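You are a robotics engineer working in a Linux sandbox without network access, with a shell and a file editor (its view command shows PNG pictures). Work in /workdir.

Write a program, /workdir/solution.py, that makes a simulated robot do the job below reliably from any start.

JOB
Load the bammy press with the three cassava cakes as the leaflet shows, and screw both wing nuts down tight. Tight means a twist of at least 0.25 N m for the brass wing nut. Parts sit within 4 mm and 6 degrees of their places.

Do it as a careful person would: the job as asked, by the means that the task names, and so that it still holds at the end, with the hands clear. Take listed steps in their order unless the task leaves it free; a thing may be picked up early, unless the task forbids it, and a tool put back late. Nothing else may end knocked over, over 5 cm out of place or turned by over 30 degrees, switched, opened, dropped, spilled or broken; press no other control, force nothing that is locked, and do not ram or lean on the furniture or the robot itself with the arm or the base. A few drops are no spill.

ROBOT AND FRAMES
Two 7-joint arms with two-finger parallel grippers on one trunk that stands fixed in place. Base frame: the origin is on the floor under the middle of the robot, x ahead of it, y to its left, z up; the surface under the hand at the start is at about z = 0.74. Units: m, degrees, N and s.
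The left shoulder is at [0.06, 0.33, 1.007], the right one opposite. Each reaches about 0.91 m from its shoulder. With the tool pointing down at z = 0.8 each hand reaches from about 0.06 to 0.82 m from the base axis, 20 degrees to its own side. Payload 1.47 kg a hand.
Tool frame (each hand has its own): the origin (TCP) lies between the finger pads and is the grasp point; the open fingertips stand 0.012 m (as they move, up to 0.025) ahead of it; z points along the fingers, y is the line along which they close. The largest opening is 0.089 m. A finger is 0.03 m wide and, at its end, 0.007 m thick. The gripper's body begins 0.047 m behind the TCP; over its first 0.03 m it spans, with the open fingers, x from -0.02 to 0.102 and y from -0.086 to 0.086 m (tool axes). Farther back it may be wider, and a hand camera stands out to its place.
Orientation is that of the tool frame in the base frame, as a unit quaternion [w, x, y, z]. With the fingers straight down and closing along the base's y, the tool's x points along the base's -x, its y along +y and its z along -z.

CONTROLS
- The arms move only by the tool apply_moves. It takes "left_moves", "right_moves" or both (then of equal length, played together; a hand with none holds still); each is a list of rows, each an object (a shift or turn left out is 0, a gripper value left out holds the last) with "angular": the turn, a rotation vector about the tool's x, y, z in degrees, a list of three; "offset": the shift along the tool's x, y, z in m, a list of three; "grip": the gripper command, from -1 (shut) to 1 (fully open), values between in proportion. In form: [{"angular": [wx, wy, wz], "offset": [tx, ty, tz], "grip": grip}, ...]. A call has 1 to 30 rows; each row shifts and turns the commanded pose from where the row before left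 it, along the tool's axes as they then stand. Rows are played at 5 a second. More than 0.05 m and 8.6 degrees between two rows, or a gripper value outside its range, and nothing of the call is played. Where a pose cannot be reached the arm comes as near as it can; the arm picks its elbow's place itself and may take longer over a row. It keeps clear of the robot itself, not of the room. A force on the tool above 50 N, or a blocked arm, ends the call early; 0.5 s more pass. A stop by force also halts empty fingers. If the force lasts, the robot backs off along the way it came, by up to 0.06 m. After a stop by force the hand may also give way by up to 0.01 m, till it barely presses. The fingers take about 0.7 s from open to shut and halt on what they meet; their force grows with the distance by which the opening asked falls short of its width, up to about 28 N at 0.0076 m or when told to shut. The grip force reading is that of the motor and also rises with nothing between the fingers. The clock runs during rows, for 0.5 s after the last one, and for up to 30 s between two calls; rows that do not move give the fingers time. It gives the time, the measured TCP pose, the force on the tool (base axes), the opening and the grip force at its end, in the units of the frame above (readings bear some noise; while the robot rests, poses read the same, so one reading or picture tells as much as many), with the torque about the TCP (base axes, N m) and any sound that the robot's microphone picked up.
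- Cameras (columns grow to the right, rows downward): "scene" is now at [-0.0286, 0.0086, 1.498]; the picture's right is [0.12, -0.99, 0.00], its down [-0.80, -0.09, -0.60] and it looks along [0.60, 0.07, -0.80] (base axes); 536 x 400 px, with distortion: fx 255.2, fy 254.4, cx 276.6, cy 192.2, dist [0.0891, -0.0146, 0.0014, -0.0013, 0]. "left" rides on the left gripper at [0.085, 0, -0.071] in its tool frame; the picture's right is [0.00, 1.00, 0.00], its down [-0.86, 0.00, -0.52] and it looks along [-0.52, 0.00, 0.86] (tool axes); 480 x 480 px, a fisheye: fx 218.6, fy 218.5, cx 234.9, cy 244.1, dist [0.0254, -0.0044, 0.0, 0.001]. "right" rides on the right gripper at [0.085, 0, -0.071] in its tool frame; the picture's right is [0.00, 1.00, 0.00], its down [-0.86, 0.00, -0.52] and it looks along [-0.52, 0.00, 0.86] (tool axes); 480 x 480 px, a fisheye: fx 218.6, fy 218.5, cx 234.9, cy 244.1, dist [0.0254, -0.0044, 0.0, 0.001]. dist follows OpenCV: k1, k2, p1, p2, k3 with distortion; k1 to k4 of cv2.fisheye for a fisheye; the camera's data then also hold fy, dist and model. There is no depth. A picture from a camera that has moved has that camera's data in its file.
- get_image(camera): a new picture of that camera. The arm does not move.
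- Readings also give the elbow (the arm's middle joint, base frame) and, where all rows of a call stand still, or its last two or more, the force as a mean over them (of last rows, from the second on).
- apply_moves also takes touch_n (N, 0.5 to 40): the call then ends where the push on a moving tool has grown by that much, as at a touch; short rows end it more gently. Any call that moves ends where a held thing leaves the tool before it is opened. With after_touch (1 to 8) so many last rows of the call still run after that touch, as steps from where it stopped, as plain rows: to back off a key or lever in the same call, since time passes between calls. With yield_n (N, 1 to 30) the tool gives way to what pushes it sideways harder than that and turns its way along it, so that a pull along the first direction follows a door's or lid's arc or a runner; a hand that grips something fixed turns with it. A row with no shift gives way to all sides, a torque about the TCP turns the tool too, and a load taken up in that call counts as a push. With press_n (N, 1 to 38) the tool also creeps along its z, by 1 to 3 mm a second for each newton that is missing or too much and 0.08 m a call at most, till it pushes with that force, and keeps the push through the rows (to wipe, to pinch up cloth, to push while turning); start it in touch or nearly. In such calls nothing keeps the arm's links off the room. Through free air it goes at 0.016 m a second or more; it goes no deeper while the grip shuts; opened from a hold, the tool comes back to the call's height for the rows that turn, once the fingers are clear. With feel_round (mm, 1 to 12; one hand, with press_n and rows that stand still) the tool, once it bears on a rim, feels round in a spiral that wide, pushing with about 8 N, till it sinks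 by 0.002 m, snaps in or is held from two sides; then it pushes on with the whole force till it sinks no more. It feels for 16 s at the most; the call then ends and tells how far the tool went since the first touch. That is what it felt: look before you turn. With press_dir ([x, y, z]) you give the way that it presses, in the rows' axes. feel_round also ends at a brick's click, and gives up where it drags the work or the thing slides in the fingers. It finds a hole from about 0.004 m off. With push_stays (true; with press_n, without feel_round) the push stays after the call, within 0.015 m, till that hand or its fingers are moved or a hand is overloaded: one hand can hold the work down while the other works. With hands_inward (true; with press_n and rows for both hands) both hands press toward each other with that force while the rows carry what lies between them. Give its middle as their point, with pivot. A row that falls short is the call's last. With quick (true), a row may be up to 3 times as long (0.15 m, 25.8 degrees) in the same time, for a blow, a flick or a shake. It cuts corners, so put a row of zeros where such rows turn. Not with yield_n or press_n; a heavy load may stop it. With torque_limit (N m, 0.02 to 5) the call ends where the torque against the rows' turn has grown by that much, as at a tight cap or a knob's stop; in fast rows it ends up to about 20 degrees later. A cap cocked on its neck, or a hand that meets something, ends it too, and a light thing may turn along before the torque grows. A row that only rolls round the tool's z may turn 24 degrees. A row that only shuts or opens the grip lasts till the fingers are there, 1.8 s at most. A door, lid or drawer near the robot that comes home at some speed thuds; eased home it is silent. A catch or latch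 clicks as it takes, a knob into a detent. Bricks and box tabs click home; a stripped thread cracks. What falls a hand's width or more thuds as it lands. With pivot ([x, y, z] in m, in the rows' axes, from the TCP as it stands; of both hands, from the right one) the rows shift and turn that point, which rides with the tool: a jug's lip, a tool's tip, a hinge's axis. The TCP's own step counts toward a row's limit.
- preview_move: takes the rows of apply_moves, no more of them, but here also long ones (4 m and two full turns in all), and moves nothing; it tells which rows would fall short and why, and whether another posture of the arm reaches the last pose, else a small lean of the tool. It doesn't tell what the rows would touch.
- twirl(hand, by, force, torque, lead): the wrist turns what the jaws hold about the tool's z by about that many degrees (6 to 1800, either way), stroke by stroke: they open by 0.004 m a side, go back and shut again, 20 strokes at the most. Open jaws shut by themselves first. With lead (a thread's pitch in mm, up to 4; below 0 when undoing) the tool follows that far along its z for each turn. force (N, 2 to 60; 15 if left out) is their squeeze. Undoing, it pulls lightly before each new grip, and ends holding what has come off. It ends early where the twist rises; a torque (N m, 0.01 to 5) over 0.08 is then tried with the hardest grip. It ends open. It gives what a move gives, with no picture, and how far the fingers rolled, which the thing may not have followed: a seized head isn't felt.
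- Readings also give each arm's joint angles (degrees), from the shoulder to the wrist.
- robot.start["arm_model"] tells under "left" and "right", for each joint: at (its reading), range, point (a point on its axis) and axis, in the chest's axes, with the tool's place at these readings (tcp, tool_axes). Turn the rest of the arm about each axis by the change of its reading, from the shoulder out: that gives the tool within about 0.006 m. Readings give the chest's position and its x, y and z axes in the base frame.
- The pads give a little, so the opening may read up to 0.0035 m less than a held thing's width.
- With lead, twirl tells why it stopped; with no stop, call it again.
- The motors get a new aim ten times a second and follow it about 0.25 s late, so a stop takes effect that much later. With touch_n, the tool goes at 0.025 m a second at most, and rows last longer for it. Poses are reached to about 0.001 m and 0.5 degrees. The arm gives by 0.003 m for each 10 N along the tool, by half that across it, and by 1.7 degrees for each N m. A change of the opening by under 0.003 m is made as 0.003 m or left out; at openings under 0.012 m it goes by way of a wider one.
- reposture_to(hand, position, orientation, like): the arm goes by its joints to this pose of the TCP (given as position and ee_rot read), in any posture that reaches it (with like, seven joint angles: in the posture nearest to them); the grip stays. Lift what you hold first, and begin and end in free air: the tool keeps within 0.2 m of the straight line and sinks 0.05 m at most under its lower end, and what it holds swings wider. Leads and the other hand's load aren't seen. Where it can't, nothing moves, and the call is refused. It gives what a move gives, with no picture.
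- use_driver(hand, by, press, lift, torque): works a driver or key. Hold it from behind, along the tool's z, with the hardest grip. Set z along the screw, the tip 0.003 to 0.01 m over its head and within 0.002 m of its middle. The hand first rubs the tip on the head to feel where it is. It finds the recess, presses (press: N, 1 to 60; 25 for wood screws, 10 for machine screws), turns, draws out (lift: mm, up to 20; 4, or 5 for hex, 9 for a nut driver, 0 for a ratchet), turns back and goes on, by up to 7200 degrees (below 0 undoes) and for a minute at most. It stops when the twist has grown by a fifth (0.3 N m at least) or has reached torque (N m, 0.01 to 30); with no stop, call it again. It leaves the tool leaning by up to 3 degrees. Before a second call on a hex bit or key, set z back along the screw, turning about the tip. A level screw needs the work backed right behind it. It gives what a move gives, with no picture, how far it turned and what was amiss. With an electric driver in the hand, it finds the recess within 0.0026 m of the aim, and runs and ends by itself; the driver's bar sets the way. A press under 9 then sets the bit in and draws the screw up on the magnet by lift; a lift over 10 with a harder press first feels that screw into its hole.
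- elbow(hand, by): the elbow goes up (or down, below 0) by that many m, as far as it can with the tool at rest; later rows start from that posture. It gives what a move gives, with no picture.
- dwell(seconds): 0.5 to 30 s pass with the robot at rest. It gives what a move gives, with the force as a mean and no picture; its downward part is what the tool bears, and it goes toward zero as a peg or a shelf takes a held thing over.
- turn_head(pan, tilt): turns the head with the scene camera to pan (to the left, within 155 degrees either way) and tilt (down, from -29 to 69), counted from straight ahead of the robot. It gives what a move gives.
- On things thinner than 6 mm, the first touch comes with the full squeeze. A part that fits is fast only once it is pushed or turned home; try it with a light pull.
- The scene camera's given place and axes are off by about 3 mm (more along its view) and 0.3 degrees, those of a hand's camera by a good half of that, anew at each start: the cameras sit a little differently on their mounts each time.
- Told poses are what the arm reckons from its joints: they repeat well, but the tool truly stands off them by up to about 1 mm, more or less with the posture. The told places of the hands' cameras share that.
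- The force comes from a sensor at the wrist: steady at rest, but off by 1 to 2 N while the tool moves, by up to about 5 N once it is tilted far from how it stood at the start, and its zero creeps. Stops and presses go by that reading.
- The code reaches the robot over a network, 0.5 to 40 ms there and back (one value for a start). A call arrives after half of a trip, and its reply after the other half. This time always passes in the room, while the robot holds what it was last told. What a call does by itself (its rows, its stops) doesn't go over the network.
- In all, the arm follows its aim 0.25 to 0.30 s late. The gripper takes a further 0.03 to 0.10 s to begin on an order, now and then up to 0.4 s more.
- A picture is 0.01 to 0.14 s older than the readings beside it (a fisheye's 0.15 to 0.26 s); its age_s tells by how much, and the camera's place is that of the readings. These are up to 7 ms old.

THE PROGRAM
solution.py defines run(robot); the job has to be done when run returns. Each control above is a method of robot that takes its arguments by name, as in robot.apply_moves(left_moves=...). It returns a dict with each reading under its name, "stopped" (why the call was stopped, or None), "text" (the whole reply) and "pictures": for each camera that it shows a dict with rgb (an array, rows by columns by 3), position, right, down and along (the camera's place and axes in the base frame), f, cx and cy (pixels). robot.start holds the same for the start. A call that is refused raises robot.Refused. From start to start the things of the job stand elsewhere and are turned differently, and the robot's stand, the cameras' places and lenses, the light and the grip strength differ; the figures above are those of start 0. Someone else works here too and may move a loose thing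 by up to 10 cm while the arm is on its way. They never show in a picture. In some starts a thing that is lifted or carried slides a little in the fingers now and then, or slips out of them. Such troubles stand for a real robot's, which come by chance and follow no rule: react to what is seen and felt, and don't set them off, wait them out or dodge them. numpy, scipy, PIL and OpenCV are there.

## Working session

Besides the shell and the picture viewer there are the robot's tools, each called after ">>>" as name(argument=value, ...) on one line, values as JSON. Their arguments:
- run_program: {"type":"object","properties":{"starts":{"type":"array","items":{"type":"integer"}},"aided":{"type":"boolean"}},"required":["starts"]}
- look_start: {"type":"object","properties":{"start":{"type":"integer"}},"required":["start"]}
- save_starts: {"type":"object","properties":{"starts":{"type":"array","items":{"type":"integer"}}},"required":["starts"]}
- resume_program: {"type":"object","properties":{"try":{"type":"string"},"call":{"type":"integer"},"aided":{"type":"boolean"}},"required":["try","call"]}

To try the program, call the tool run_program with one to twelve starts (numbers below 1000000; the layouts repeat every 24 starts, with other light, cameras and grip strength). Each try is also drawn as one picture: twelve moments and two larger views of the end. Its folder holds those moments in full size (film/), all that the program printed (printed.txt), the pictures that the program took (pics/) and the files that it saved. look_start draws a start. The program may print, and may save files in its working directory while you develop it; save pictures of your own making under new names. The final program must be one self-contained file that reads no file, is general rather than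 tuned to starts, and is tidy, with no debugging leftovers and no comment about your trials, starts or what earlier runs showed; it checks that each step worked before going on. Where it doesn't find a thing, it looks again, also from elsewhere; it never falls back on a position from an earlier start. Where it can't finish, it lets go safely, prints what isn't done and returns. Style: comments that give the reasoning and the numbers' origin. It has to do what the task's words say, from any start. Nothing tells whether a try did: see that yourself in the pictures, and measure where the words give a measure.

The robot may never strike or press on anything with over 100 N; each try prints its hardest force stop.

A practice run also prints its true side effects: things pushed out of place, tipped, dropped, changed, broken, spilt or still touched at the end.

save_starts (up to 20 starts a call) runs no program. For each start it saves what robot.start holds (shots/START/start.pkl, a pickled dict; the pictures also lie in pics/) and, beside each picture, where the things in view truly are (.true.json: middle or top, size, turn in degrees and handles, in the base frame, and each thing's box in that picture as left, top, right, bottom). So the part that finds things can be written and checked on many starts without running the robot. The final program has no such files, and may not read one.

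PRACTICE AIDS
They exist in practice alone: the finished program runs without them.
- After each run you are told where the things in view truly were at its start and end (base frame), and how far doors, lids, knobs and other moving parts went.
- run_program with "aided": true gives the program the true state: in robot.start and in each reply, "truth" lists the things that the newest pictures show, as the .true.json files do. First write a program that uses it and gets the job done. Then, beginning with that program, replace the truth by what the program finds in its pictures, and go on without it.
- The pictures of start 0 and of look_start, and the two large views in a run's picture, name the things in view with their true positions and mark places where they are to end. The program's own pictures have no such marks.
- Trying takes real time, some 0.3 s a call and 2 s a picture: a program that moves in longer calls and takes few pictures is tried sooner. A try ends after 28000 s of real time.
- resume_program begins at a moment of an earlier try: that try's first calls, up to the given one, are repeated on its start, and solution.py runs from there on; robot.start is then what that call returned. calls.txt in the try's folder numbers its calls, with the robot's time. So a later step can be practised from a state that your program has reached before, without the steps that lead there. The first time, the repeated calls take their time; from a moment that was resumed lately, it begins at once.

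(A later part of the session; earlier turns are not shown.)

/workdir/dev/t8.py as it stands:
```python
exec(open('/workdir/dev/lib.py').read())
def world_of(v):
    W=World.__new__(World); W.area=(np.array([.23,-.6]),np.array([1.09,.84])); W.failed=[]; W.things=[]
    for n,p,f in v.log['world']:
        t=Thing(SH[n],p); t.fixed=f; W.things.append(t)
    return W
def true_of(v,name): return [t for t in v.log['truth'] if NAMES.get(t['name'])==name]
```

```bash
cd /workdir; cat src/e_arm.py src/f_plan.py
```

```text
# ---------------------------------------------------------------- the arms

DOWN = frame(axes=np.diag([-1.0, 1.0, -1.0]))    # fingers down, camera on the -x side
WIDE = 0.0887                                     # the opening at grip 1


class Trouble(Exception):
    """A step did not go as it should."""


def swing_and_yaw(pose):
    """Split a tool's attitude into a yaw about the vertical and, after it, a swing away from it."""
    axis = np.cross(-UP, pose[:3, 2])
    swing = unit(axis) * np.degrees(np.arccos(np.clip(-pose[2, 2], -1, 1)))
    return swing, heading(turn(*-swing) @ pose @ DOWN)


class Arm:
    # From the arm's model: upper arm and forearm together, and the wrist's centre behind and beside the TCP.
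    STRETCH, WRIST_BACK, WRIST_ASIDE = 0.649, 0.247, 0.076
    ROLL_LIMIT = 150    # of the last joint's 175 degrees; the rest is for the elbow's drift

    def __init__(self, robot, side):
        self.robot, self.side = robot, side
        self.sign = 1 if side == "left" else -1
        self.shoulder = np.add(robot.start["chest position"], robot.start["arm_model"][side]["point"][0])
        self.mount = np.zeros(6)    # the error of its camera's mount
        self.bias = np.eye(4)       # and of its own reckoning, so that both arms agree on where the press is
        self.read(robot.start)

    def read(self, reply):
        w, x, y, z = reply[self.side + "_ee_rot"]
        self.pose = self.bias @ frame(reply[self.side + "_position"], Rotation.from_quat([x, y, z, w]).as_matrix())
        self.opening = reply[self.side + "_gripper_width"]
        self.squeeze = reply[self.side + "_grasp_force"]
        self.force = np.array(reply[self.side + "_contact_force"])
        self.torque = np.array(reply[self.side + "_ft_torque"])
        self.reply = reply
        return reply["stopped"]

    # ---- where the arm can go

    def outward(self, position):
        return bearing(position[:2] - self.shoulder[:2])

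    def roll(self, pose):
        """The last joint's angle, near enough: 0 with the camera on the side away from the shoulder."""
        return wrap(swing_and_yaw(pose)[1] - self.outward(pose[:3, 3] - self.WRIST_BACK * pose[:3, 2]) - 180)

    def slack(self, pose):
        """How much farther the arm could stretch at this pose."""
        to_flange = pose[:3, 3] - self.WRIST_BACK * pose[:3, 2] - self.shoulder
        along = to_flange @ pose[:3, 2]
        across = np.sqrt(max(to_flange @ to_flange - along ** 2, 0))
        return self.STRETCH - np.hypot(along, across - self.WRIST_ASIDE)

    def reaches(self, pose, spare=0.012):
        """The arm is neither stretched nor folded up (a wrist nearer than 0.2 m), and the roll is in range."""
        return spare < self.slack(pose) < self.STRETCH - 0.2 and abs(self.roll(pose)) < self.ROLL_LIMIT

    def drawn_in(self, pose):
        """The pose, moved towards the shoulder as far as is needed to reach it."""
        inward = unit((self.shoulder - pose[:3, 3]) * (1, 1, 0))
        return shift(*(inward * 1.1 * max(0, 4 * MM - self.slack(pose)))) @ pose

    def stance(self, x, y, z, roll=0.0, tilt=0.0):
        """A tool pose with that roll, its fingers leaning away from the shoulder by tilt."""
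        return shift(x, y, z) @ turn(z=self.outward(np.array([x, y]))) @ turn(y=-tilt) @ turn(z=180 + roll) @ DOWN

    def within(self, pose, radius, z):
        """An upright stance at that height, as near to a pose as the radius from the shoulder allows."""
        out = pose[:2, 3] - self.shoulder[:2]
        x, y = self.shoulder[:2] + unit(out) * np.clip(np.linalg.norm(out), 0.3, radius)
        return self.stance(x, y, z, self.roll(pose) if pose[2, 2] < 0 else 0)

    def course(self, start, end, shares):
        """Poses along the straight line; the tool yaws the way round that the last joint allows."""
        (swing_a, yaw_a), (swing_b, yaw_b) = swing_and_yaw(start), swing_and_yaw(end)
        sweep = self.roll(end) - self.roll(start) + wrap(self.outward(end[:3, 3]) - self.outward(start[:3, 3]))
        sweep = wrap(yaw_b - yaw_a) if abs(wrap(yaw_b - yaw_a)) < 20 else sweep + wrap(yaw_b - yaw_a - sweep)
        return [shift(*(start[:3, 3] * (1 - s) + end[:3, 3] * s)) @ turn(*(swing_a * (1 - s) + swing_b * s))
                @ turn(z=yaw_a + sweep * s) @ DOWN for s in shares]

    def steps(self, start, end, length, angle):
        """The course cut into steps of at most that length and angle."""
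        probe = self.course(start, end, [0, 0.01])
        count = max(np.linalg.norm(end[:3, 3] - start[:3, 3]) / length,
                    100 * np.linalg.norm(turn_between(*probe)) / angle, 1)
        return self.course(start, end, np.linspace(0, 1, int(np.ceil(count)) + 1)[1:])

    # ---- moving

    def play(self, rows, **options):
        return self.read(self.robot.apply_moves(**{self.side + "_moves": rows}, **options))

    def follow(self, poses, **options):
        """Play the poses as rows. Returns why the robot stopped, or None."""
        for first in range(0, len(poses), 30):
            chain = [self.pose, *poses[first:first + 30]]
            rows = [{"offset": (inverse(a) @ b)[:3, 3].tolist(), "angular": turn_between(a, b).tolist()}
                    for a, b in zip(chain, chain[1:])]
            stopped = self.play(rows, **options)
            if stopped:
                return stopped
        return None

    def go(self, *goals, speed=0.2, rest=0):
        """Move through free air, and then stand for so many rows."""
        poses = []
        for start, end in zip([self.pose, *goals], goals):
            poses += self.steps(start, end, speed / 5, 7.5)
        stopped = self.follow(poses + [goals[-1]] * rest)
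        if stopped or np.linalg.norm(self.pose[:3, 3] - goals[-1][:3, 3]) > 10 * MM:
            raise Trouble(f"the {self.side} arm did not get where it was sent ({stopped})")

    def feel(self, goal, force, step):
        """Move in short steps till the goal or a touch. Returns how far short of the goal it ended."""
        self.follow(self.steps(self.pose, goal, step, 3), touch_n=force)
        return float((goal[:3, 3] - self.pose[:3, 3]) @ goal[:3, 2])

    def repose(self, goal):
        """Go by the joints to a pose high above the table, ending with the elbow up."""
        x, y, z, w = Rotation.from_matrix(goal[:3, :3]).as_quat()
        like = [-self.sign * self.outward(goal[:3, 3]), 20, 0, 95, 0, 60, self.sign * self.roll(goal)]
        try:
            self.read(self.robot.reposture_to(hand=self.side, position=goal[:3, 3].tolist(),
                                              orientation=[w, x, y, z], like=like))
        except self.robot.Refused:
            self.go(goal)

    def correct(self, correction, views):
        """Put its reckoning right, also for pictures already taken."""
        self.bias, self.pose = correction @ self.bias, correction @ self.pose
        for view in views:
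            view.move(correction)

    def open_to(self, opening):
        rows = [{"grip": float(np.clip(2 * opening / WIDE - 1, -1, 1))}]
        if self.play(rows) and abs(self.opening - opening) > 3 * MM:    # a stop has halted the fingers on their way
            self.play(rows)

    def rest(self, seconds):
        self.read(self.robot.dwell(seconds=seconds))

    def look(self):
        self.rest(0.5)    # a picture is up to 0.26 s older than its readings
        picture = self.robot.get_image(camera=self.side)["pictures"][self.side]
        return View(picture, self.pose, self.opening, self.mount, self.bias)


# ---------------------------------------------------------------- planning

@dataclasses.dataclass(frozen=True)
class Grip:
    """A way to take a part; lengths in mm."""
    width: int               # of the part between the pads
    tips: tuple              # lowest and highest place for the fingertips above the part's underside
    yaws: tuple = (0, 180)   # of the tool against the part
    leans: tuple = (0,)      # about the tool's x: only for parts that cannot be met from the side that suits the arm
    asked: int = 0           # the opening asked for to hold it
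    drop: int = 3            # how far above its seat it may be let go
    beyond: float = 4        # how far past that height the hand goes on if it feels nothing
    shy: float = 4           # the part is not in if it is stopped higher than this on the way there
    fits: bool = True        # whether the part can go into the press in this grip
    corner: float = 0        # how far a pitched pad's lowest corner is brought to the part's axis, as a share

    def holds(self, arm):
        """Whether the readings are those of fingers on such a part. Empty and at rest, the squeeze reads under 0.3 N."""
        return abs(arm.opening / MM - (self.asked or self.width)) < 5 and arm.squeeze > 0.6


ALL_ROUND = tuple(range(0, 360, 15))
GRIPS = {
    # The fingers meet the 9 mm fences just before the pan is down.
    PAN: [Grip(82, (7, 11), drop=10, shy=2.5)],
    # The fingertips stay above the pan's wall, which stands 14 mm over the seats.
    RING: [Grip(59, (17, 26), ALL_ROUND, drop=5, shy=2.5)],
    # A cake gives 1 mm for 0.5 N, so this squeezes it with some 3 N, well under the 7 N that dent it.
    # There is no room for fingers in a ring: the cake is let go once its lower end is in. The fingertips stop
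    # short of the rim, as a knock on it sets them rattling on the cake.
    CAKE: [Grip(50, (7, 13), ALL_ROUND, asked=43, drop=36, beyond=-2.5, shy=5)],
    # By the knob, above the ring's rim; it is let go just above its cake, so as not to dent it.
    PLUNGER: [Grip(24, (21, 30), ALL_ROUND, beyond=-1.5, shy=5)],
    # The studs stand 35 mm over its seat: well down that way, both are in their holes.
    # At a lean of more than 18 degrees the higher finger would pass over it.
    BAR: [Grip(34, (2.5, 11), leans=(0, -9, 9, -18, 18), shy=10)],
    # By the hub: the pads miss the wings up to 27 degrees either way. By the tips of the wings only to move it.
    # The hub is so low that a pitched pad meets it with a corner only, and would squeeze it out from beside its middle.
    NUT: [Grip(20, (3, 6), (0, 11, 22, 158, 169, 180, 191, 202, 338, 349), corner=0.6),
          Grip(45, (4, 12), (90, 270, 80, 100, 260, 280), fits=False)],
}
SCRAPING = Grip(45, (0, 1), (90, 270), fits=False)    # a nut on its side: its wings' tips stand only 5 mm over the table
PITCH = (-24, 46)                  # how far the tool may pitch about its closing axis; below 0 the camera dips
HOVER, HIGH = 45 * MM, 120 * MM    # how far back from a grasp the part is looked at


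def excess_pitch(held):
    """By how much more than it may the tool would have to pitch to stand its load upright."""
    pitch = np.degrees(np.arctan2(held[0, 2], -held[2, 2]))
    return pitch - np.clip(pitch, *PITCH)


def lies_flat(shape, pose):
    """A nut or bar on its side has one of the faces by which it is gripped on the table."""
    return shape in (NUT, BAR) and lean(pose) > 60


@dataclasses.dataclass
class Hold:
    """A planned grasp. It is square if the part stands level and the tool points straight down on it."""
    arm: Arm
    grip: Grip
    tool: np.ndarray
    opening: float
    square: bool
    cost: float


@dataclasses.dataclass
class Load:
    """How a thing sits in the hand: its pose in the tool frame as it was taken, and as it is held now."""
    hold: Hold
    taken: np.ndarray
    held: np.ndarray


class Planner:
    """Finds poses and ways for a hand that are clear of everything but the thing that it deals with."""

    # Room to spare round the hand, gap between each pad and the part (mm), and the price of making do with that.
    ROOM = ((7, 8, 0), (4, 5, 1.5), (1.5, 3, 4))
    LINK = lathe([(70, 0), (50, -50), (1, -70)], sides=12, spacing=12 * MM).skin()    # underside of wrist or forearm

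    def __init__(self, world, thing):
        self.world, self.thing, self.shape = world, thing, thing and thing.shape
        bodies = world.bodies(thing)
        self.relief = functools.lru_cache(None)(lambda margin: Relief(bodies, margin * MM))

    def lift(self, arm, tool, opening, margin):
        """How far the hand, at an opening in mm, and the arm behind it have to rise to be clear."""
        wrist = tool[:3, 3] - arm.WRIST_BACK * tool[:3, 2]
        links = [self.LINK + wrist + share * (arm.shoulder - wrist) for share in (0, 0.15, 0.3)]
        return self.relief(margin).lift(np.vstack([carry(tool, hand_shape(opening).skin), *links]))

    @staticmethod
    def strain(arm, tool):
        """A price for postures near the arm's limits, and a small one for turning the hand."""
        return ((arm.roll(tool) / arm.ROLL_LIMIT) ** 4 + max(0, 2 - arm.slack(tool) / (20 * MM))
                + np.linalg.norm(turn_between(arm.pose, tool)) / 300)

    def grasps(self, arm, pose, square):
        """Price, grip and tool pose of each grasp on the thing at that pose that the arm can reach."""
        if lies_flat(self.shape, pose):
            # It is best tipped upright; a nut that has no room for that is first carried into the open.
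            if self.shape is NUT and not square and not self.toppling([arm]):
                for yaw, along in itertools.product(SCRAPING.yaws, (17, 10, 24)):
                    tips = standing(*carry(pose, along * MM * UP)[:2], TABLE, heading(pose) + yaw) @ DOWN
                    tool = tips @ shift(z=-fingertip(SCRAPING.width * MM))
                    if arm.reaches(tool) and arm.reaches(tool @ shift(z=-HIGH)):
                        yield abs(along - 17) / 7 + 3 * self.world.failures(tool) + self.strain(arm, tool), SCRAPING, tool
            return
        for grip in GRIPS[self.shape]:
            ends = [(x * 15 * MM, y * grip.width * MM / 2, 0) for x in SIDES for y in SIDES]
            for yaw, pitch, side in itertools.product(grip.yaws, range(-96, 97, 12), grip.leans):
                if square != (grip.fits and pitch == side == 0 and lean(pose) < 8):
                    continue
                # The middle of the pads, 8 mm behind the fingertips, lies on the part's axis.
                tips = turn(z=yaw) @ DOWN @ turn(y=pitch) @ turn(x=side) @ shift(z=8 * MM)
                rise = grip.tips[0] * MM - carry(tips, ends)[:, 2].min()
                aside = -grip.corner * carry(tips, (-15 * MM * np.sign(tips[2, 0].round(3)), 0, 0))[:2]
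                tool = pose @ shift(*aside, rise) @ tips @ shift(z=-fingertip(grip.width * MM))
                if tool[2, 2] < -0.64 and tool[2, 0] > -0.5 and arm.reaches(tool) and arm.reaches(tool @ shift(z=-HIGH)):
                    price = (lean(tool) / 12 + 6 * abs(tool[2, 1]) + abs(excess_pitch(inverse(tips))) / 6
                             + (not grip.fits) + 3 * self.world.failures(tool))
                    yield price + self.strain(arm, tool), grip, tool

    def hold(self, arm, pose, square):
        """The best grasp that is clear of the other things, or None; if square, one that can fit the part to the press."""
        best = None
        for cost, grip, tool in sorted(self.grasps(arm, pose, square), key=lambda grasp: grasp[0]):
            for margin, gap, price in self.ROOM:
                if best and cost + price >= best.cost:
                    break
                opening = min(grip.width + 2 * gap, 88)
                passes = [(0, grip.width), (0, opening), (HOVER / 2, opening), (HOVER, opening), (HIGH, opening)]
                lift = max(self.lift(arm, tool @ shift(z=-back), width, margin) for back, width in passes)
                rise = max(0, lift + min(2, grip.tips[0]) * MM)
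                total = cost + price + rise / (3 * MM)
                if rise < (grip.tips[1] - grip.tips[0]) * MM and not (best and total >= best.cost):
                    best = Hold(arm, grip, shift(z=rise) @ tool, opening * MM, square, total)
        return best

    def release(self, arm, grip, held, pose, yaws, margin):
        """The best tool pose in which to let the thing go at that pose, turned by one of the yaws; or None.

        held is the thing's pose in the tool frame. Where the fingers have no room, it is let go higher up.
        """
        options = []
        for yaw in yaws:
            tool = pose @ turn(z=yaw) @ inverse(held)
            if arm.reaches(tool, 8 * MM) and arm.reaches(shift(z=HOVER) @ tool, 8 * MM):
                drop = max(0, *(self.lift(arm, tool, width, margin) + MM for width in (grip.width, min(grip.width + 10, 88))))
                if drop < grip.drop * MM:
                    options.append((self.strain(arm, tool) + drop / (10 * MM), shift(z=drop) @ tool))
        return min(options, key=lambda option: option[0])[1] if options else None

    def seating(self, arm, place, held=None):
        """The tool pose that lets the thing go in its place in the press, or None."""
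        grip = GRIPS[self.shape][0]
        if held is None:
            held = inverse(shift(z=grip.tips[0] * MM + fingertip(grip.width * MM)) @ DOWN)
        if self.shape is NUT:
            yaws = [arm.outward(place[:3, 3]) + 90 - heading(place @ inverse(held))]    # a stroke begins at a roll of 90
        else:
            # The fingers close across the press, where the neighbours leave room.
            yaws = np.array([0, 180]) - self.shape.round * heading(inverse(held))
        return self.release(arm, grip, held, place, yaws, 3)

    def staging(self, arm, grip, held, takers, towards):
        """The tool pose that sets the thing down on a free spot from which one of the takers can take it squarely.

        A thing that had fallen over is turned upright as far as the tool can pitch; it drops the rest of the way.
        """
        righted = shift(*held[:3, 3]) @ turn(y=excess_pitch(held)) @ frame(axes=held[:3, :3])
        low, high = self.world.area
        spots = np.mgrid[low[0] + 0.09:0.8:0.025, low[1] + 0.09:high[1] - 0.09:0.025].reshape(2, -1).T
        detour = 0.7 * np.linalg.norm(spots - self.thing.pose[:2, 3], axis=1) + np.linalg.norm(spots - towards[:2, 3], axis=1)
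        for room in (35, 20, 8):
            for (x, y), yaw in itertools.product(spots[np.argsort(detour)], [0] if self.shape.round else range(0, 180, 30)):
                pose = standing(x, y, TABLE, yaw)
                points = carry(pose, self.shape.skin[::7])
                if (self.relief(room).under(points).max() > TABLE + MM
                        or np.any(points[:, :2] < low + 0.04) or np.any(points[:, :2] > high - 0.04)):
                    continue
                tool = self.release(arm, dataclasses.replace(grip, drop=10), righted, pose, grip.yaws, 7)
                # Well within reach, so that a little sliding or a rough first measure does not spoil it.
                if tool is not None and any(taker.slack(shift(z=0.1) @ pose @ DOWN) > 0.04 and self.hold(taker, pose, True)
                                            for taker in takers):
                    lowest = carry(tool @ held, self.shape.corners)[:, 2].min()
                    return shift(z=max(TABLE - lowest, self.lift(arm, tool, grip.width, 7) + MM)) @ tool
        return None

    def toppling(self, arms):
        """Like dragging, for a thing on its side: drawn by the top edge of its underside, it tips over onto that."""
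        pose = self.thing.pose
        # The bar is the same either way up.
        for pose in [pose, pose @ shift(z=self.shape.height) @ turn(x=180)][:1 + self.shape.long]:
            edge = carry(pose, self.shape.half_width * unit(pose[2, :3] * (1, 1, 0)))
            way = 28 * MM * unit(-pose[:3, 2] * (1, 1, 0))
            landed = standing(*(edge + 0.7 * way)[:2], TABLE, heading(pose))
            for arm, side in itertools.product(arms, SIDES):
                # The shut tips are 14 mm thick; a third of that lies on the thing.
                tool = shift(*(edge + 2.5 * MM * unit(way))) @ turn(z=bearing(way) + 90 * side) @ DOWN @ shift(z=-fingertip(0))
                if (self.relief(2).lift(carry(landed, self.shape.skin)) < MM and not self.world.failures(tool)
                        and all(arm.reaches(at) and self.lift(arm, at, 0, 2) < MM for at in (tool, shift(*way[:2], -10 * MM) @ tool))):
                    return arm, tool, way
        return None

    def dragging(self, arms):
        """An arm, a pose of its shut fingers on top of the thing, and a way that draws it to where it can be taken; or None."""
        plan = lies_flat(self.shape, self.thing.pose) and self.toppling(arms)
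        if plan:
            return plan
        middle, points = self.thing.middle, carry(self.thing.pose, self.shape.skin)
        top = Relief([(self.shape, self.thing.pose)], 0)
        tools = [(arm, arm.stance(*middle[:2], TABLE, roll, tilt) @ shift(z=-fingertip(0)) @ shift(x=aside * MM))
                 for tilt in (0, -15, 20, 40) for aside in (0, -8, 8) for arm in arms for roll in range(-135, 136, 15)]
        tools = [(arm, shift(z=top.lift(carry(tool, hand_shape(0).skin))) @ tool) for arm, tool in tools]
        tools = [(arm, tool) for arm, tool in tools
                 if arm.reaches(tool) and not self.world.failures(tool) and self.lift(arm, tool, 0, 2) < MM]
        # The ways that lead farthest from everything else come first.
        ways = [way for length in (50, 100) for way, _ in circles([0 * UP], length * MM, 16)]
        if self.shape is NUT and lean(self.thing.pose) < 8:
            ways = [way for way in ways if abs(unit(way) @ self.thing.pose[:3, 0]) > 0.95]    # across its wings it tips over
        for way in sorted(ways, key=lambda way: np.mean(self.relief(30).under(points + way) > TABLE + MM)):
            stages = np.linspace(0.2, 1, 5)[:, None] * way
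            pose = standing(*(middle + way)[:2], TABLE, heading(self.thing.pose))
            if (all(self.relief(0).lift(points + stage) < 2 * MM for stage in stages)
                    and any(self.hold(arm, pose, square) for square in (True, False) for arm in arms)):
                for arm, tool in tools:
                    if arm.reaches(shift(*way) @ tool) and all(self.lift(arm, shift(*stage) @ tool, 0, 2) < MM for stage in stages):
                        return arm, tool, way
        return None

    def route(self, arm, goal, held=None):
        """Poses that lead to the goal, or to the lowest clear point above it.

        A carried thing is kept low and over bare table if it can be, so that little harm is done if it slips.
        """
        cloud = hand_shape(round(arm.opening / MM)).skin[::2]
        if held is not None:
            cloud = np.vstack([cloud, carry(held, self.shape.skin[::3])])
        relief, clearance = self.relief(15), 20 * MM    # room for a load to slide down in the fingers
        middle = arm.course(arm.pose, goal, [0.5])[0]
        options = []
        for aside in [None, *itertools.product((-0.2, -0.1, 0, 0.1), (-0.2, -0.1, 0, 0.1, 0.2))]:
            corners = [arm.pose, goal] if aside is None else [arm.pose, shift(*aside) @ middle, goal]
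            poses = [arm.pose] + [pose for a, b in zip(corners, corners[1:]) for pose in arm.steps(a, b, 12 * MM, 2.5)]
            lifts = np.array([max(0, relief.lift(carry(pose, cloud)) + clearance) for pose in poses])
            # Rise early and sink late, by at most 10 mm from one pose to the next.
            away = np.maximum(abs(np.subtract.outer(*[np.arange(len(poses))] * 2)) - 1, 0)
            lifts = (lifts - 10 * MM * away).max(1)
            poses = [shift(z=lift) @ pose for lift, pose in zip(lifts, poses)]
            if all(arm.slack(pose) > -8 * MM for pose in poses[::2]) and (aside is None or arm.reaches(corners[1])):
                options.append((np.sum(1 + lifts / (30 * MM)), poses))
                if held is None or options[0][0] < 1.3 * len(poses):
                    break
        if not options:
            raise Trouble(f"the {arm.side} arm finds no clear way")
        poses = min(options, key=lambda option: option[0])[1]
        return [arm.drawn_in(pose) for pose in poses[:-1:3] + poses[-1:]]


def choose(world, arms, things, place=None):
    """Of the things, the one to take next for a place, and how; None if none can be taken.

    One that can go straight in comes first, then one that would have to be brought nearer anyway.
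    The places are filled from the left, so among equals it is the leftmost.
    """
    options = []
    for thing in things:
        planner = Planner(world, thing)
        holds = [planner.hold(arm, thing.pose, True) or planner.hold(arm, thing.pose, False) for arm in arms]
        holds = [(not hold.square or place is None or planner.seating(hold.arm, place) is None, hold) for hold in holds if hold]
        if holds:
            detour, hold = min(holds, key=lambda option: 10 * option[0] + option[1].cost)
            options.append(((detour, hold.square, -thing.pose[1, 3]), thing, hold))
    return min(options, key=lambda option: option[0])[1:] if options else None
```

```bash
cd /workdir; sed -n 1,300p src/g_job.py
```

```text
# ---------------------------------------------------------------- the job

# The leaflet's order. For each kind: the height of its places over the table, and where they lie along the press (mm).
SEATS, STUDS = (76, 0, -76), (148, -148)
STACK = {PAN: (30, [0]), RING: (34, SEATS), CAKE: (34, SEATS), PLUNGER: (56, SEATS), BAR: (102, [0]), NUT: (132, STUDS)}
CLEAR = 0.97    # a height of the TCP well above the studs
# How a part can shift in the hand: along the pads, across them and down, then turns about these.
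SAGGING, SWINGING = (0.1 * MM, 1 * MM, 4 * MM, 1e-4, 1e-4, 1e-4), (2 * MM, 1 * MM, 4 * MM, 1, 8, 1)
# Where to try a part that is stopped on its way in: steps of the play that the parts have, so that no gap is missed.
ROUND_ABOUT = [0 * UP] + [spot for radius, count in ((1.6, 6), (3.2, 10)) for spot, _ in circles([0 * UP], radius * MM, count)]
LEAD, TRAVEL = 1.25 * MM, 8 * MM                 # the thread's pitch, and a nut's way from its start to the bar
TIGHT = 0.42                                     # N m: the 0.25 asked for, the thread's drag and a margin


class Job:
    def __init__(self, robot):
        self.arms = [Arm(robot, "right"), Arm(robot, "left")]
        self.world = self.press = None
        self.vacant = []                       # the places still to be filled, in order, each as the part that belongs there
        self.turned = collections.Counter()    # degrees that the nut of each place has been run down
        self.arm = None                        # the one that is not parked
        self.part = None                       # the thing being dealt with
        self.load = None                       # and how it sits in the hand, once it is taken
        self.sides = itertools.cycle([(-70, 70), (-115, 35), (-35, 115)])    # rolls from which to look at a spot

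    # ---- getting about

    def rise(self):
        """Draw the hand in and up to where it can swing freely. Near a straight wrist it is best not turned meanwhile."""
        arm = self.arm
        if arm.pose[2, 3] < CLEAR - 15 * MM or arm.pose[0, 3] > 0.68:
            goal = frame(arm.within(arm.pose, 0.6, CLEAR)[:3, 3], arm.pose[:3, :3])
            try:
                arm.go(*(Planner(self.world, None).route(arm, arm.drawn_in(goal)) if self.world else [goal]))
            except Trouble:
                if arm.pose[2, 3] < CLEAR - 40 * MM:
                    raise

    def park(self):
        if self.arm:
            self.rise()
            self.arm.repose(self.arm.stance(0.36, 0.5 * self.arm.sign, 1.0))
            self.arm = None

    def visit(self, arm, goal):
        """Bring the empty hand to a pose from above, with the other arm out of the way."""
        if self.arm is not arm:
            self.park()
        self.arm = arm
        self.rise()
        arm.repose(arm.within(goal, 0.6, CLEAR))
        arm.go(*Planner(self.world, None).route(arm, goal), goal)

    def carry_to(self, planner, tool):
        self.arm.go(*planner.route(self.arm, tool, self.load.held), speed=0.15)

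    # ---- looking

    def survey(self):
        """Find everything on the table, and each camera's true place on its hand."""
        # Each hand's camera sees its half of the table from four stations; for the far side the hand leans out.
        tour = (0.36, 0.5, 1.0, 0), (0.72, 0.53, 0.96, 25), (0.72, 0.18, 0.96, 25), (0.42, 0.17, 1.0, 0)
        stations = {arm: [arm.stance(x, y * arm.sign, z, 0, tilt) for x, y, z, tilt in tour] for arm in self.arms}
        for arm in self.arms:
            arm.repose(stations[arm][0])
        views = {}
        for arm in self.arms:
            self.park()
            self.arm, views[arm] = arm, []
            for station in stations[arm]:
                arm.go(station)
                views[arm].append(arm.look())
        everything = [view for arm in self.arms for view in views[arm]]
        self.world = World(everything)
        self.world.discover(everything, PRESS, 0.25)    # the cameras do not agree well as yet
        self.search(PRESS)
        if not self.world.of(PRESS):
            raise Trouble("the press is nowhere to be seen")
        self.press = self.world.of(PRESS)[0]
        for arm in reversed(self.arms):
            everything += self.calibrate(arm, views[arm])
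        for shape in COUNT:
            self.world.discover(everything, shape)
        dbg_world(self.world)  # dev
        for shape in COUNT:
            self.search(shape)
        self.vacant = [Thing(shape, self.press.pose @ shift(x * MM, 0, height * MM))
                       for shape, (height, spots) in STACK.items() for x in spots]

    def calibrate(self, arm, earlier):
        """Look at the press with the hand turned four ways: the mount's error turns with it and so stands out."""
        centre = arm.within(self.press.pose, 0.62, 0.93)[:3, 3]
        aside = np.cross(UP, unit((centre - arm.shoulder) * (1, 1, 0)))
        views = []
        for k, roll in enumerate((-135, -45, 45, 135)):
            station = arm.stance(*(centre + aside * 0.07 * (-1) ** k), roll)
            if k:
                arm.go(station)
            else:
                self.visit(arm, station)
            views.append(arm.look())
        near = [view for view in earlier if apart(view.pose, self.press.pose) < 0.33]
        fit = Fit(views + near, PRESS, self.press.pose, SLIDING, WIDE_SEARCH + (2,), mount=np.zeros(6))
        dbg('calibrated', arm.side, '%.2f' % fit.score, fit.pose[:2, 3] * 1e3, '%.2f' % heading(fit.pose), fit.mount[:3] * 1e3, fit.mount[3:])  # dev
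        if fit.score < 0.4:
            raise Trouble("the press is not seen well enough")
        arm.mount = fit.mount
        for view in earlier:
            view.remount(arm.mount)
        if arm.side == "left":
            # The left arm says where the press is; its x is to point to the robot's left.
            self.press.pose = fit.pose @ turn(z=180 * (fit.pose[1, 0] < 0))
        else:
            arm.correct(self.press.pose @ inverse(fit.pose), earlier + views)
        return views

    def align(self, view):
        """The arm's reckoning is off by a millimetre or two that change with its posture: put it right by the press."""
        others = self.world.bodies(self.press, self.press.pose)
        fit = Fit([view], PRESS, self.press.pose, (2 * MM, 2 * MM, 1e-6, 1e-4, 1e-4, 0.3), others=others)
        spot = carry(inverse(self.press.pose), self.arm.pose[:3, 3])
        dbg('   align %.2f %d' % (fit.score, fit.count), (carry(self.press.pose, spot) - carry(fit.pose, spot))[:2] * 1e3)  # dev
        if fit.count > 50 and fit.score > 0.7:
            self.arm.correct(shift(*(carry(self.press.pose, spot) - carry(fit.pose, spot))), [view])

    def nearest_arm(self, pose):
        return min(self.arms, key=lambda arm: np.linalg.norm(arm.shoulder - pose[:3, 3]) - 0.1 * (arm is self.arm))

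    def look_round(self, arm, pose):
        """Two pictures of a spot from opposite sides, other ones each time."""
        views = []
        for roll in next(self.sides):
            self.visit(arm, arm.stance(*arm.within(pose, 0.66, 0.93)[:3, 3], roll))
            views.append(arm.look())
        return views

    def search(self, shape, near=None):
        """Look about, nearest to a pose first, till all things of a kind are known."""
        spots = [(arm, arm.stance(x, y * arm.sign, 0.94, 0, 25 * (x > 0.6))) for arm in self.arms
                 for x in (0.33, 0.52, 0.72) for y in (0.08, 0.3, 0.52)]
        if near is not None:
            spots.sort(key=lambda spot: apart(spot[1], near))
        tried = []
        for arm, station in spots:
            if self.world.complete(shape):
                return
            dbg('searching', shape.name, station[:3, 3])  # dev
            self.visit(arm, station)
            view = arm.look()
            self.world.review(view)
            stray = None if shape.long or self.world.complete(shape) else self.world.stray(view, shape)
            if stray is not None and all(apart(stray, other) > 30 * MM for other in tried):
                tried.append(stray)
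                self.world.track_down(self.look_round(self.nearest_arm(stray), stray), Thing(shape, stray), 40 * MM)

    # ---- taking and setting down

    def examine(self, views):
        """Measure the part with one more picture, which also shows whether anything has been moved."""
        views.append(self.arm.look())
        self.world.review(views[-1], self.part)
        if self.part not in self.world.things:
            raise Trouble(f"the {self.part.shape.name} is not where it was")
        score = self.world.measure(self.part, views)  # dev
        dbg_thing('measured %.2f' % score, self.part, views[-1])  # dev
        #+self.world.measure(self.part, views)

    def approach(self, hold):
        """Come close over the part, looking from afar and from near. Returns the grasp as it is then."""
        arm, part = hold.arm, self.part
        # Seen face on, a tilt hardly shows.
        views = self.look_round(arm, part.pose) if lean(part.pose) > 1 else []
        self.visit(arm, hold.tool @ shift(z=-HIGH))
        self.examine(views)
        planner, planned = Planner(self.world, part), copy.copy(part)
        hold = planner.hold(arm, part.pose, True) or planner.hold(arm, part.pose, False)
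        if hold:
            high = hold.tool @ shift(z=-HIGH)
            arm.open_to(hold.opening)
            arm.go(*planner.route(arm, high), high, hold.tool @ shift(z=-HOVER), speed=0.15)
            self.examine(views)
        if not hold or np.linalg.norm(part.middle - planned.middle) > 6 * MM or abs(lean(part.pose) - lean(planned.pose)) > 10:
            self.part = None    # it is untouched, and now better known
            raise Trouble(f"the {part.shape.name} lies otherwise than was thought")
        spin = 0 if part.shape.round or lean(part.pose) > 1 else wrap(heading(part.pose) - heading(planned.pose), 180)
        change = shift(*part.middle) @ turn(z=spin) @ shift(*-planned.middle)
        change[2, 3] *= hold.grip is not SCRAPING    # that one goes by the table's height
        hold.tool, part.pose = change @ hold.tool, change @ planned.pose
        arm.go(hold.tool @ shift(z=-HOVER), speed=0.05)
        return hold

    def take(self, hold):
        """Grasp the part, lift it a little and see how it sits in the hand."""
        hold = self.approach(hold)
        arm, shape = hold.arm, self.part.shape
        short = arm.feel(hold.tool, 5, 4 * MM)
        dbg_arm('down', arm, hold.tool)  # dev
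        if short > 2.5 * MM or not self.shut(hold.grip):
            self.world.failed.append(hold.tool)
            arm.open_to(hold.opening)
            raise Trouble(f"the fingers did not get round the {shape.name}")
        dbg_arm('shut', arm, hold.tool)  # dev
        # The pads centre the part and turn it their way; along them it stays where it stood.
        x, _, z = (inverse(arm.pose) @ hold.tool)[:3, 3]
        held = shift(x, 0, z) @ inverse(hold.tool) @ self.part.pose
        held = held @ turn(z=shape.round * (bearing(held[1, :2]) - 90))
        self.load = Load(hold, held, held)
        arm.go(arm.drawn_in(shift(z=25 * MM) @ arm.pose), speed=0.06)
        if not self.gauge(arm.look()):
            raise Trouble(f"the {shape.name} did not come up with the hand")

    def shut(self, grip):
        """Shut the fingers on the part. Returns whether they hold it."""
        if not grip.asked:
            self.arm.open_to(0)
            return grip.holds(self.arm)
        # A soft part that is met fast, or squeezed by several steps, rattles between the pads and is dented.
        for opening in (grip.width + 4, grip.asked):
            self.arm.open_to(opening * MM)
            dbg_arm('closing', self.arm)  # dev
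        for _ in range(4):
            self.arm.rest(1)
            if grip.holds(self.arm) and abs(self.arm.opening / MM - grip.asked) < 2.5:
                break
        return grip.holds(self.arm)

    def gauge(self, view):
        """Measure how the load sits between the pads. Returns whether it is there at all."""
        arm, load = self.arm, self.load
        believed = arm.pose @ load.held
        # One picture cannot tell how far off the part is, but it only slides straight down, or swings between the pads.
        axes = np.array([np.cross(arm.pose[:3, 1], UP), arm.pose[:3, 1], UP]).T
        ways = [(0, 0, SAGGING), (0.15, 0, SWINGING)] + [(0.15, sag * MM, SAGGING) for sag in (7, 14, 21)]
        fits = [(Fit([view], self.part.shape.held, shift(z=-sag) @ believed, spread, WIDE_SEARCH, axes=axes, slop=2), doubt)
                for doubt, sag, spread in ways]
        fit = max(fits, key=lambda entry: entry[0].score - entry[1])[0]
        dbg_held(self.part, load, inverse(arm.pose) @ fit.pose, fit, view, arm)  # dev
        there = load.hold.grip.holds(arm)
        risen = (fit.pose - arm.pose @ load.taken)[2, 3]    # if so, the fit has caught lines of something behind it
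        if there and fit.score > 0.6 and risen < 2.5 * MM:
            load.held = inverse(arm.pose) @ fit.pose
        self.part.pose = arm.pose @ load.held
        return there

    def let_go(self):
        """Open the fingers just clear of the load and draw back."""
        arm, load, self.load = self.arm, self.load, None
        self.part.pose = arm.pose @ load.held
        arm.open_to((load.hold.grip.width + 10) * MM)
        arm.go(arm.drawn_in(shift(z=HOVER) @ arm.pose), speed=0.1)

    def set_down(self):
        """Put the load on a free spot of the table from which it can be taken squarely when its turn comes."""
        arm, part, load = self.arm, self.part, self.load
        place = next(place.pose for place in self.vacant if place.shape is part.shape)
        planner = Planner(self.world_for(part.shape), part)
        takers = [taker for taker in self.arms if planner.seating(taker, place) is not None] or self.arms
        tool = planner.staging(arm, load.hold.grip, load.held, takers, place)
        if tool is None:
            raise Trouble(f"there is no free spot for the {part.shape.name}")
        self.carry_to(Planner(self.world, part), tool)
        arm.feel(shift(z=-3 * MM) @ tool, 2.5, 2 * MM)
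        dbg_arm('set down', arm, tool)  # dev
        self.let_go()
        part.pose = standing(*part.middle[:2], TABLE, heading(part.pose))

    def drag(self):
        """Draw a part that the fingers cannot get round into the open, with their shut tips on top of it."""
        plan = Planner(self.world, self.part).dragging(self.arms)
        if plan:
            arm, tool, _ = plan
            self.visit(arm, shift(z=HIGH) @ tool)
            self.examine([])
            plan = Planner(self.world, self.part).dragging([arm])
        if plan:
            arm, tool, way = plan
            arm.open_to(0)
            self.visit(arm, shift(z=15 * MM) @ tool)
            arm.feel(shift(z=-4 * MM) @ tool, 2, 2 * MM)
            dbg_arm('on top', arm, tool)  # dev
            self.world.failed.append(tool)    # should the part stay where it is, the next try goes otherwise
            # 4 N gives the rubber its grip, and does not dent a cake. Tips that sink have slid off.
            down, floor = (-UP @ arm.pose[:3, :3]).tolist(), arm.pose[2, 3] - 6 * MM
            for _ in range(4):
                if arm.pose[2, 3] > floor:
                    stage = arm.steps(arm.pose, shift(*way / 4) @ arm.pose, 4 * MM, 3)
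                    arm.follow([arm.pose] * 4 + stage, press_n=4, press_dir=down)
                    dbg_arm('dragged', arm, shift(*way) @ tool)  # dev
                    self.part.pose = shift(*way / 4) @ self.part.pose

    # ---- fitting parts to the press

    def insert(self, place):
        """Put the load into its place, trying round about if it is stopped. Returns whether it went in."""
        arm, part, load = self.arm, self.part, self.load
        planner = Planner(self.world, part)
        # Right over the press, the bar's edges cannot be told from the plank's; so they are looked at from beside it.
        lookout = shift(-0.12, 0, 0.025) if part.shape is BAR else np.eye(4)
```

```bash
cd /workdir; sed -n 300,570p src/g_job.py
```

```text
        lookout = shift(-0.12, 0, 0.025) if part.shape is BAR else np.eye(4)
        for offset in ROUND_ABOUT:
            tool = planner.seating(arm, place.pose, load.held)
            if tool is None:
                return False
            self.carry_to(planner, lookout @ tool)
            view = arm.look()
            if not self.gauge(view):
                raise Trouble(f"the {part.shape.name} has slipped out")
            self.align(view)
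            tool = planner.seating(arm, place.pose, load.held)
            if tool is None:
                return False
            aim = shift(*offset) @ tool
            over = shift(z=planner.relief(12).lift(carry(aim @ load.held, part.shape.skin)) + 5 * MM) @ aim
            arm.go(*planner.route(arm, aim, load.held), over, speed=0.1, rest=2)
            dbg_arm('over', arm, over)  # dev
            if self.lower(aim):
                return True
            arm.go(shift(z=over[2, 3] - arm.pose[2, 3] + 15 * MM) @ arm.pose, speed=0.05)
        return False

    def lower(self, aim):
        """Feel the load down to the aim. Returns whether it got there."""
        arm, shape, grip = self.arm, self.part.shape, self.load.hold.grip
        arm.feel(shift(z=-grip.beyond * MM) @ aim, 3, 2 * MM)
        dbg_arm('lowered', arm, aim)  # dev
        if shape is NUT:
            # A light push and a short turn start the thread; only a nut that has caught it stands a pull.
            arm.play([{}] * 3 + [{"angular": [0, 0, 20]}] * 3, press_n=3)
            dbg_arm('pressed', arm, aim)  # dev
            low = arm.pose
            arm.feel(shift(z=10 * MM) @ low, 4, 1 * MM)
            dbg_arm('pulled', arm, aim)  # dev
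            return arm.pose[2, 3] - low[2, 3] < 5 * MM
        if shape in (PAN, RING) and grip.shy * MM < arm.pose[2, 3] - aim[2, 3] < 8 * MM:
            arm.play([{}] * 4, press_n=5)    # one that only rubs on an edge slides in under a light push
            dbg_arm('pressed', arm, aim)  # dev
        return arm.pose[2, 3] - aim[2, 3] < grip.shy * MM

    def sits(self, place, views):
        """Whether the pictures show the part level in that place; if so, it is noted as done."""
        part = self.part
        others = self.world.bodies(part, place.pose)
        fit = Fit(views, part.shape.seated, place.pose, SLIDING, others=others)
        free = Fit(views, part.shape.seated, fit.pose, FREE, others=others)
        dbg('   seated? %.2f off' % fit.score, (inverse(place.pose) @ fit.pose)[:3, 3] * 1e3, '%.1f' % wrap(heading(fit.pose) - heading(place.pose), 180), 'free %.2f' % free.score, (inverse(place.pose) @ free.pose)[:3, 3] * 1e3, 'lean %.1f' % lean(free.pose))  # dev
        # The task allows 4 mm and 6 degrees; a ring caught on its collar stands 3 mm high and leans by just that.
        propped = free.score > fit.score + 0.15 and (lean(free.pose) > 4.5 or free.pose[2, 3] > place.pose[2, 3] + 2 * MM)
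        if fit.score < 0.45 or apart(fit.pose, place.pose) > 4 * MM or propped:
            return False
        self.settle(place, fit.pose)
        dbg_thing('seated', part, views[-1])  # dev
        return True

    def settle(self, place, pose):
        """Note the part as done. What goes into a pan or a ring has to go by where that really lies."""
        self.part.pose, self.part.fixed = pose, True
        if self.part not in self.world.things:
            self.world.things.append(self.part)
        self.vacant.remove(place)
        for later in self.vacant:
            if place.shape in (PAN, RING) and later.shape in (RING, CAKE, PLUNGER) and place.covers(later.pose):
                later.pose = pose @ inverse(place.pose) @ later.pose

    def screw(self, place):
        """Run the nut between the fingers down its stud in half turns, and tighten it."""
        arm, grip, self.load = self.arm, GRIPS[NUT][0], None
        x, y, top = place.pose[:3, 3] + UP * (grip.tips[0] * MM + fingertip(grip.width * MM))
        for _ in range(24):
            roll = arm.roll(arm.pose)
            rows = [{"angular": [0, 0, 20], "offset": [0, 0, LEAD * 20 / 360]}] * max(1, round((roll + 90) / 20))
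            push = {} if self.turned[place] else {"press_n": 4}    # it starts the thread
            stopped = arm.play(rows, torque_limit=0.14, **push)
            dbg_arm('stroke %d' % _, arm, arm.stance(x, y, top, arm.roll(arm.pose)))  # dev
            tight = stopped and self.tighten()
            self.turned[place] += roll - arm.roll(arm.pose)
            down = min(LEAD * self.turned[place] / 360, TRAVEL)
            arm.open_to(56 * MM)    # clear of the wings
            if tight:
                arm.go(arm.drawn_in(shift(z=HOVER) @ arm.pose), speed=0.1)
                if down < 0.7 * TRAVEL:
                    raise Trouble("the nut binds before it is down on the bar")
                self.settle(place, standing(x, y, place.pose[2, 3] - TRAVEL, heading(arm.pose)))
                return
            # Half a turn back, the pads stand to the wings as they did; it is more if they have slipped up against them.
            roll, back = arm.roll(arm.pose), 200 if stopped else 180
            arm.play([{"angular": [0, 0, -back / 9]}] * 9)
            arm.go(arm.stance(x, y, top - down, roll + back))
            arm.open_to(0)
            if arm.opening < 12 * MM:    # only the stud
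                arm.open_to(56 * MM)
                break
        raise Trouble("the nut does not run down its stud")

    def tighten(self):
        """Turn on by small steps as far as the wrist goes. Returns whether the nut stood against the twist wanted.

        The pads first slip round the hub, for up to 55 degrees, till they bear on the wings.
        """
        for _ in range(int(self.arm.roll(self.arm.pose) + Arm.ROLL_LIMIT) // 2):
            self.arm.play([{"angular": [0, 0, 2]}, {}, {}])
            dbg_arm('tighten', self.arm)  # dev
            if self.arm.torque[2] > TIGHT:
                return True
        return False

    def resume_screwing(self, place):
        """Take hold of a nut that already sits on its stud, and screw it down."""
        planner = Planner(self.world, self.part)
        for arm in self.arms:
            tool = planner.seating(arm, place.pose)
            if tool is not None:
                self.visit(arm, shift(z=HOVER) @ tool)
                self.align(arm.look())
                arm.open_to(56 * MM)
                arm.feel(shift(z=-min(LEAD * self.turned[place] / 360, TRAVEL)) @ tool, 5, 4 * MM)
                arm.open_to(0)
                self.screw(place)
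                return

    # ---- going on after trouble

    def recover(self):
        """Keep the load if it is still in the hand; else free the hand and find the part again."""
        arm, part = self.arm, self.part
        if self.load:
            if self.gauge(arm.look()):
                return
            width, self.load = self.load.hold.grip.width, None
            arm.open_to((width + 10) * MM)
        if arm and arm.pose[2, 3] < CLEAR - HOVER:
            arm.go(arm.drawn_in(arm.pose @ shift(z=-HOVER)), speed=0.1)
        if not part.fixed:
            if part in self.world.things:
                self.world.things.remove(part)
            if not self.world.complete(part.shape):
                self.find(part)
            if not self.world.complete(part.shape):
                raise Trouble(f"the {part.shape.name} is not found")    # it might lie in the way of whatever came next
        self.part = None

    def find(self, part):
        """Look for a part from two sides where it was last: on the table, in the press, then in any attitude; then all over."""
        shape, near = part.shape, part.pose
        views = self.look_round(self.nearest_arm(near), near)
        self.world.discover(views, shape)
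        places = [place for place in self.vacant if place.shape is shape is self.vacant[0].shape]
        if self.world.complete(shape) or shape is not NUT and any(self.sits(place, views) for place in places):
            return
        for place in places:
            if shape is CAKE and apart(place.pose, near) < 20 * MM:
                self.tamp(place)
                views = self.look_round(self.arm, near)
                if self.sits(place, views):
                    return
        if self.world.track_down(views, part, 60 * MM) and shape is NUT:
            for place in places:
                if apart(part.pose, place.pose) < 4 * MM and part.middle[2] > place.pose[2, 3] - TRAVEL:
                    self.resume_screwing(place)
        self.search(shape, near)

    def tamp(self, place):
        """Press a cake that may have lodged askew in its ring down, till it falls level by itself.

        At an opening of 20 mm the fingertips reach its high edge, wherever that is, and just go 9 mm into the ring.
        """
        planner, opening = Planner(self.world, self.part), 20
        tips = place.pose[:3, 3] + UP * (RING.height - 9 * MM + fingertip(opening * MM))
        for arm, roll in itertools.product(sorted(self.arms, key=lambda arm: arm is not self.arm), range(-135, 136, 45)):
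            tool = arm.stance(*tips, roll)
            if arm.reaches(shift(z=HOVER) @ tool) and planner.lift(arm, tool, opening, 2) < MM:
                arm.open_to(opening * MM)
                self.visit(arm, shift(z=HOVER) @ tool)
                arm.feel(tool, 5, 2 * MM)
                dbg_arm('tamped', arm, tool)  # dev
                return

    # ---- the order of things

    def world_for(self, shape):
        """The world as it will be when a kind's turn comes."""
        return self.world.supposing(itertools.takewhile(lambda place: place.shape is not shape, self.vacant))

    def next_part(self, place):
        """The part to take next for a place, and how. That may be one that first has to be moved aside."""
        world = self.world
        parts = [thing for thing in world.things if thing.shape in STACK and not thing.fixed]
        # Nothing more goes onto the press while something lies loose on it.
        wanted = [thing for thing in parts if self.press.covers(thing.pose)] or world.loose(place.shape)
        # A part that lies close to the press is moved before the growing stack walls it in.
        walled_in = [thing for thing in parts if thing not in wanted and apart(thing.pose, self.press.pose) < 0.25
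                     and not choose(self.world_for(thing.shape), self.arms, [thing])]
        choice = choose(world, self.arms, walled_in) or choose(world, self.arms, wanted, place.pose)
        if not choice:
            in_the_way = [thing for thing in parts if thing not in wanted
                          and choose(world.supposing(without=thing), self.arms, wanted)]
            choice = choose(world, self.arms, in_the_way)
        if choice:
            return choice
        if wanted:
            self.part = wanted[0]    # it may also have been seen wrongly; either way it is then looked for afresh
            self.drag()
        else:
            self.search(place.shape)
        raise Trouble(f"no {place.shape.name} can be taken")

    def advance(self, place):
        """Take a part, and put it either into the place or down where it is easier to take."""
        if not self.load:
            self.part, hold = self.next_part(place)
            dbg('==', self.part.shape.name, self.part.pose[:3, 3], hold.arm.side, 'square' * hold.square, 'lean %.0f cost %.1f' % (lean(hold.tool), hold.cost), hold.arm.reply['t'])  # dev
            self.take(hold)
        if not (self.part.shape is place.shape and self.load.hold.square and self.insert(place)):
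            self.set_down()
        elif place.shape is NUT:
            self.screw(place)
        else:
            self.let_go()
            view = self.arm.look()
            self.align(view)
            if not self.sits(place, [view]):
                raise Trouble(f"the {place.shape.name} is not seen to sit in its place")
        self.part = None

    def fill(self, place):
        """Get a part into a place, however often it is moved or lost on the way."""
        for _ in range(12):
            try:
                if self.part:
                    self.recover()
                if place not in self.vacant:
                    return
                self.advance(place)
            except Trouble as trouble:
                dbg('!! TROUBLE', trouble)  # dev
                print(f"Trying again: {trouble}.")
        if place in self.vacant:
            raise Trouble(f"no {place.shape.name} could be put in its place")

    def stand_down(self):
        """Put down what is still in the hand, and take the arm out of the way."""
        if self.load:
            try:
                self.set_down()
            except Trouble:
                self.arm.feel(shift(z=TABLE - self.arm.pose[2, 3]) @ self.arm.pose, 2.5, 4 * MM)
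                if self.load:
                    self.let_go()
        self.park()


def run(robot):
    job = Job(robot)
    try:
        job.survey()
        for place in list(job.vacant):
            job.fill(place)
        print("The press is loaded and both wing nuts are tight.")
    except (Trouble, robot.Refused) as trouble:
        left = ", ".join(place.shape.name for place in job.vacant) or "everything"
        print(f"Not finished, as {trouble}. Still to be put in: {left}.")
    try:
        job.stand_down()
    except (Trouble, robot.Refused) as trouble:
        print(f"The arm could not be parked: {trouble}.")
```

```bash
cd /workdir; ls runs | tail -8; cat runs/037*/printed.txt | cut -c1-220 | head -70; cat dev/t22.py; cat dev/t23.py; cat dev/resume.py; cat dev/lies.py
```

```text
034_start215
034_start216
034_start217
034_start218
034_start219
035_start211
036_start211
037_start211
Trying again: no nut can be taken.
Trying again: the nut lies otherwise than was thought.
Trying again: there is no free spot for the nut.
Trying again: there is no free spot for the nut.
Trying again: there is no free spot for the nut.
Trying again: there is no free spot for the nut.
Trying again: there is no free spot for the nut.
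Trying again: there is no free spot for the nut.
Trying again: there is no free spot for the nut.
Trying again: there is no free spot for the nut.
Trying again: there is no free spot for the nut.
Trying again: there is no free spot for the nut.
Not finished, as no nut could be put in its place. Still to be put in: nut.
real time 491 pictures 38
exec(open('/workdir/dev/t8.py').read())
def dbg(*a): pass
class R:
    start=pickle.load(open(sorted(glob.glob('/workdir/shots/*/start.pkl'))[0],'rb'))
V=load('029_start163'); v=[v for v in V if v.log['tag']=='examine'][0]
def mkjob():
    job=Job(R); job.world=world_of(v); job.press=job.world.of(PRESS)[0]
    job.vacant=[Thing(shape,job.press.pose@shift(x*MM,0,h*MM)) for shape,(h,spots) in STACK.items() for x in spots]
    return job
if __name__=='__main__':
    job=mkjob()
    for t in job.world.things: print(t.shape.name,t.pose[:3,3],'%.0f'%heading(t.pose))
    nut=min(job.world.of(NUT),key=lambda t:apart(t.pose,job.press.pose)); p0=nut.pose
    for dx in (-3,-1.5,0,1.5,3):
      for dyaw in (-5,0,5):
        nut.pose=shift(dx*MM)@p0@turn(z=dyaw); c=choose(job.world,job.arms,[nut]); c2=choose(job.world.supposing(without=job.world.of(BAR)[0]),job.arms,[nut])
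        print(dx,dyaw,*[c and '%s w%d lean %.0f cost %.1f open %.0f |'%(c[1].arm.side,c[1].grip.width,lean(c[1].tool),c[1].cost,c[1].opening*1e3) for c in (c,c2)])
__name__='x'; exec(open('/workdir/dev/t22.py').read())
job=mkjob(); nut=min(job.world.of(NUT),key=lambda t:apart(t.pose,job.press.pose)); p0=nut.pose
late=job.world_for(NUT); late.things=[t for t in late.things if t in job.vacant or t.fixed or t is nut or t.shape is BOARD]
sh=lambda c: c and '%s w%d lean %.0f cost %.1f open %.0f |'%(c[1].arm.side,c[1].grip.width,lean(c[1].tool),c[1].cost,c[1].opening*1e3)
for dx in (-8,-5,-3,0,3):
  for dyaw in (-5,0,5,30,60):
    nut.pose=shift(dx*MM)@p0@turn(z=dyaw); t0=time.time(); c=choose(job.world,job.arms,[nut]); c2=choose(late,job.arms,[nut]); d=not c2 and Planner(late,nut).dragging(job.arms); d0=not c and Planner(job.world,nut).dragging(job.arms)
    print(dx,dyaw,'now',sh(c),'early drag',d0 and (d0[2][:2]*1e3).round(),'late',sh(c2),'drag',d and (d[0].side,'lean %.0f z %.0f'%(lean(d[1]),1e3*(d[1][2,3]-fingertip(0)-TABLE)),(d[2][:2]*1e3).round()),'%.0fs'%(time.time()-t0))

# ---- dev: take up a loaded press from the truth
_survey=Job.survey
def survey(self):
    keep=Job.search; Job.search=lambda s,shape,near=None: keep(s,shape,near) if shape is PRESS else None
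    _survey(self); Job.search=keep
    self.visit(self.arm,self.arm.within(self.press.pose,.55,CLEAR)); v=self.arm.look()
    for place in list(self.vacant):
        hidden=place.shape is CAKE and any(NAMES.get(t['name'])=='plunger' and np.linalg.norm(t['centre'][:2]-place.middle[:2])<.005 for t in v.truth)
        c=[t for t in v.truth if NAMES.get(t['name'])==place.shape.name and np.linalg.norm(t['centre']-place.middle)<.01]
        if c or hidden:
            self.part=Thing(place.shape,place.pose); self.settle(place,shift(*(c[0]['centre']-place.middle))@place.pose if c else place.pose)
    self.part=None
    self.world.things=[t for t in self.world.things if t.fixed or not self.press.covers(t.pose)]
    dbg_world(self.world)
    for shape in COUNT: self.search(shape)
Job.survey=survey
_discover=World.discover
def discover(self,views,shape,enough=.5):
    if shape is PRESS and not self.of(PRESS):
        pan=[t for v in views for t in v.truth if t['name']=='drip pan'][0]
        self.things.append(Thing(PRESS,standing(*pan['centre'][:2],TABLE,90)))
    else: _discover(self,views,shape,enough)
World.discover=discover
_round=Job.look_round
def look_round(self,arm,pose):
    views=_round(self,arm,pose); seen={}
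    if self.part and traceback.extract_stack()[-2].name=='find':
        for v in views:
            for t in v.truth or []:
                if NAMES.get(t['name'])==self.part.shape.name and not any(o.shape is self.part.shape and np.linalg.norm(o.middle-t['centre'])<.004 for o in self.world.things):
                    seen['%s tilt %.0f'%(_f(np.array(t['centre'])*1e3,0),t['tilt'])]=1
        dbg('LIES',self.part.shape.name,' / '.join(seen) or 'unseen','pics',views[0].n,views[1].n)
    return views
Job.look_round=look_round
```

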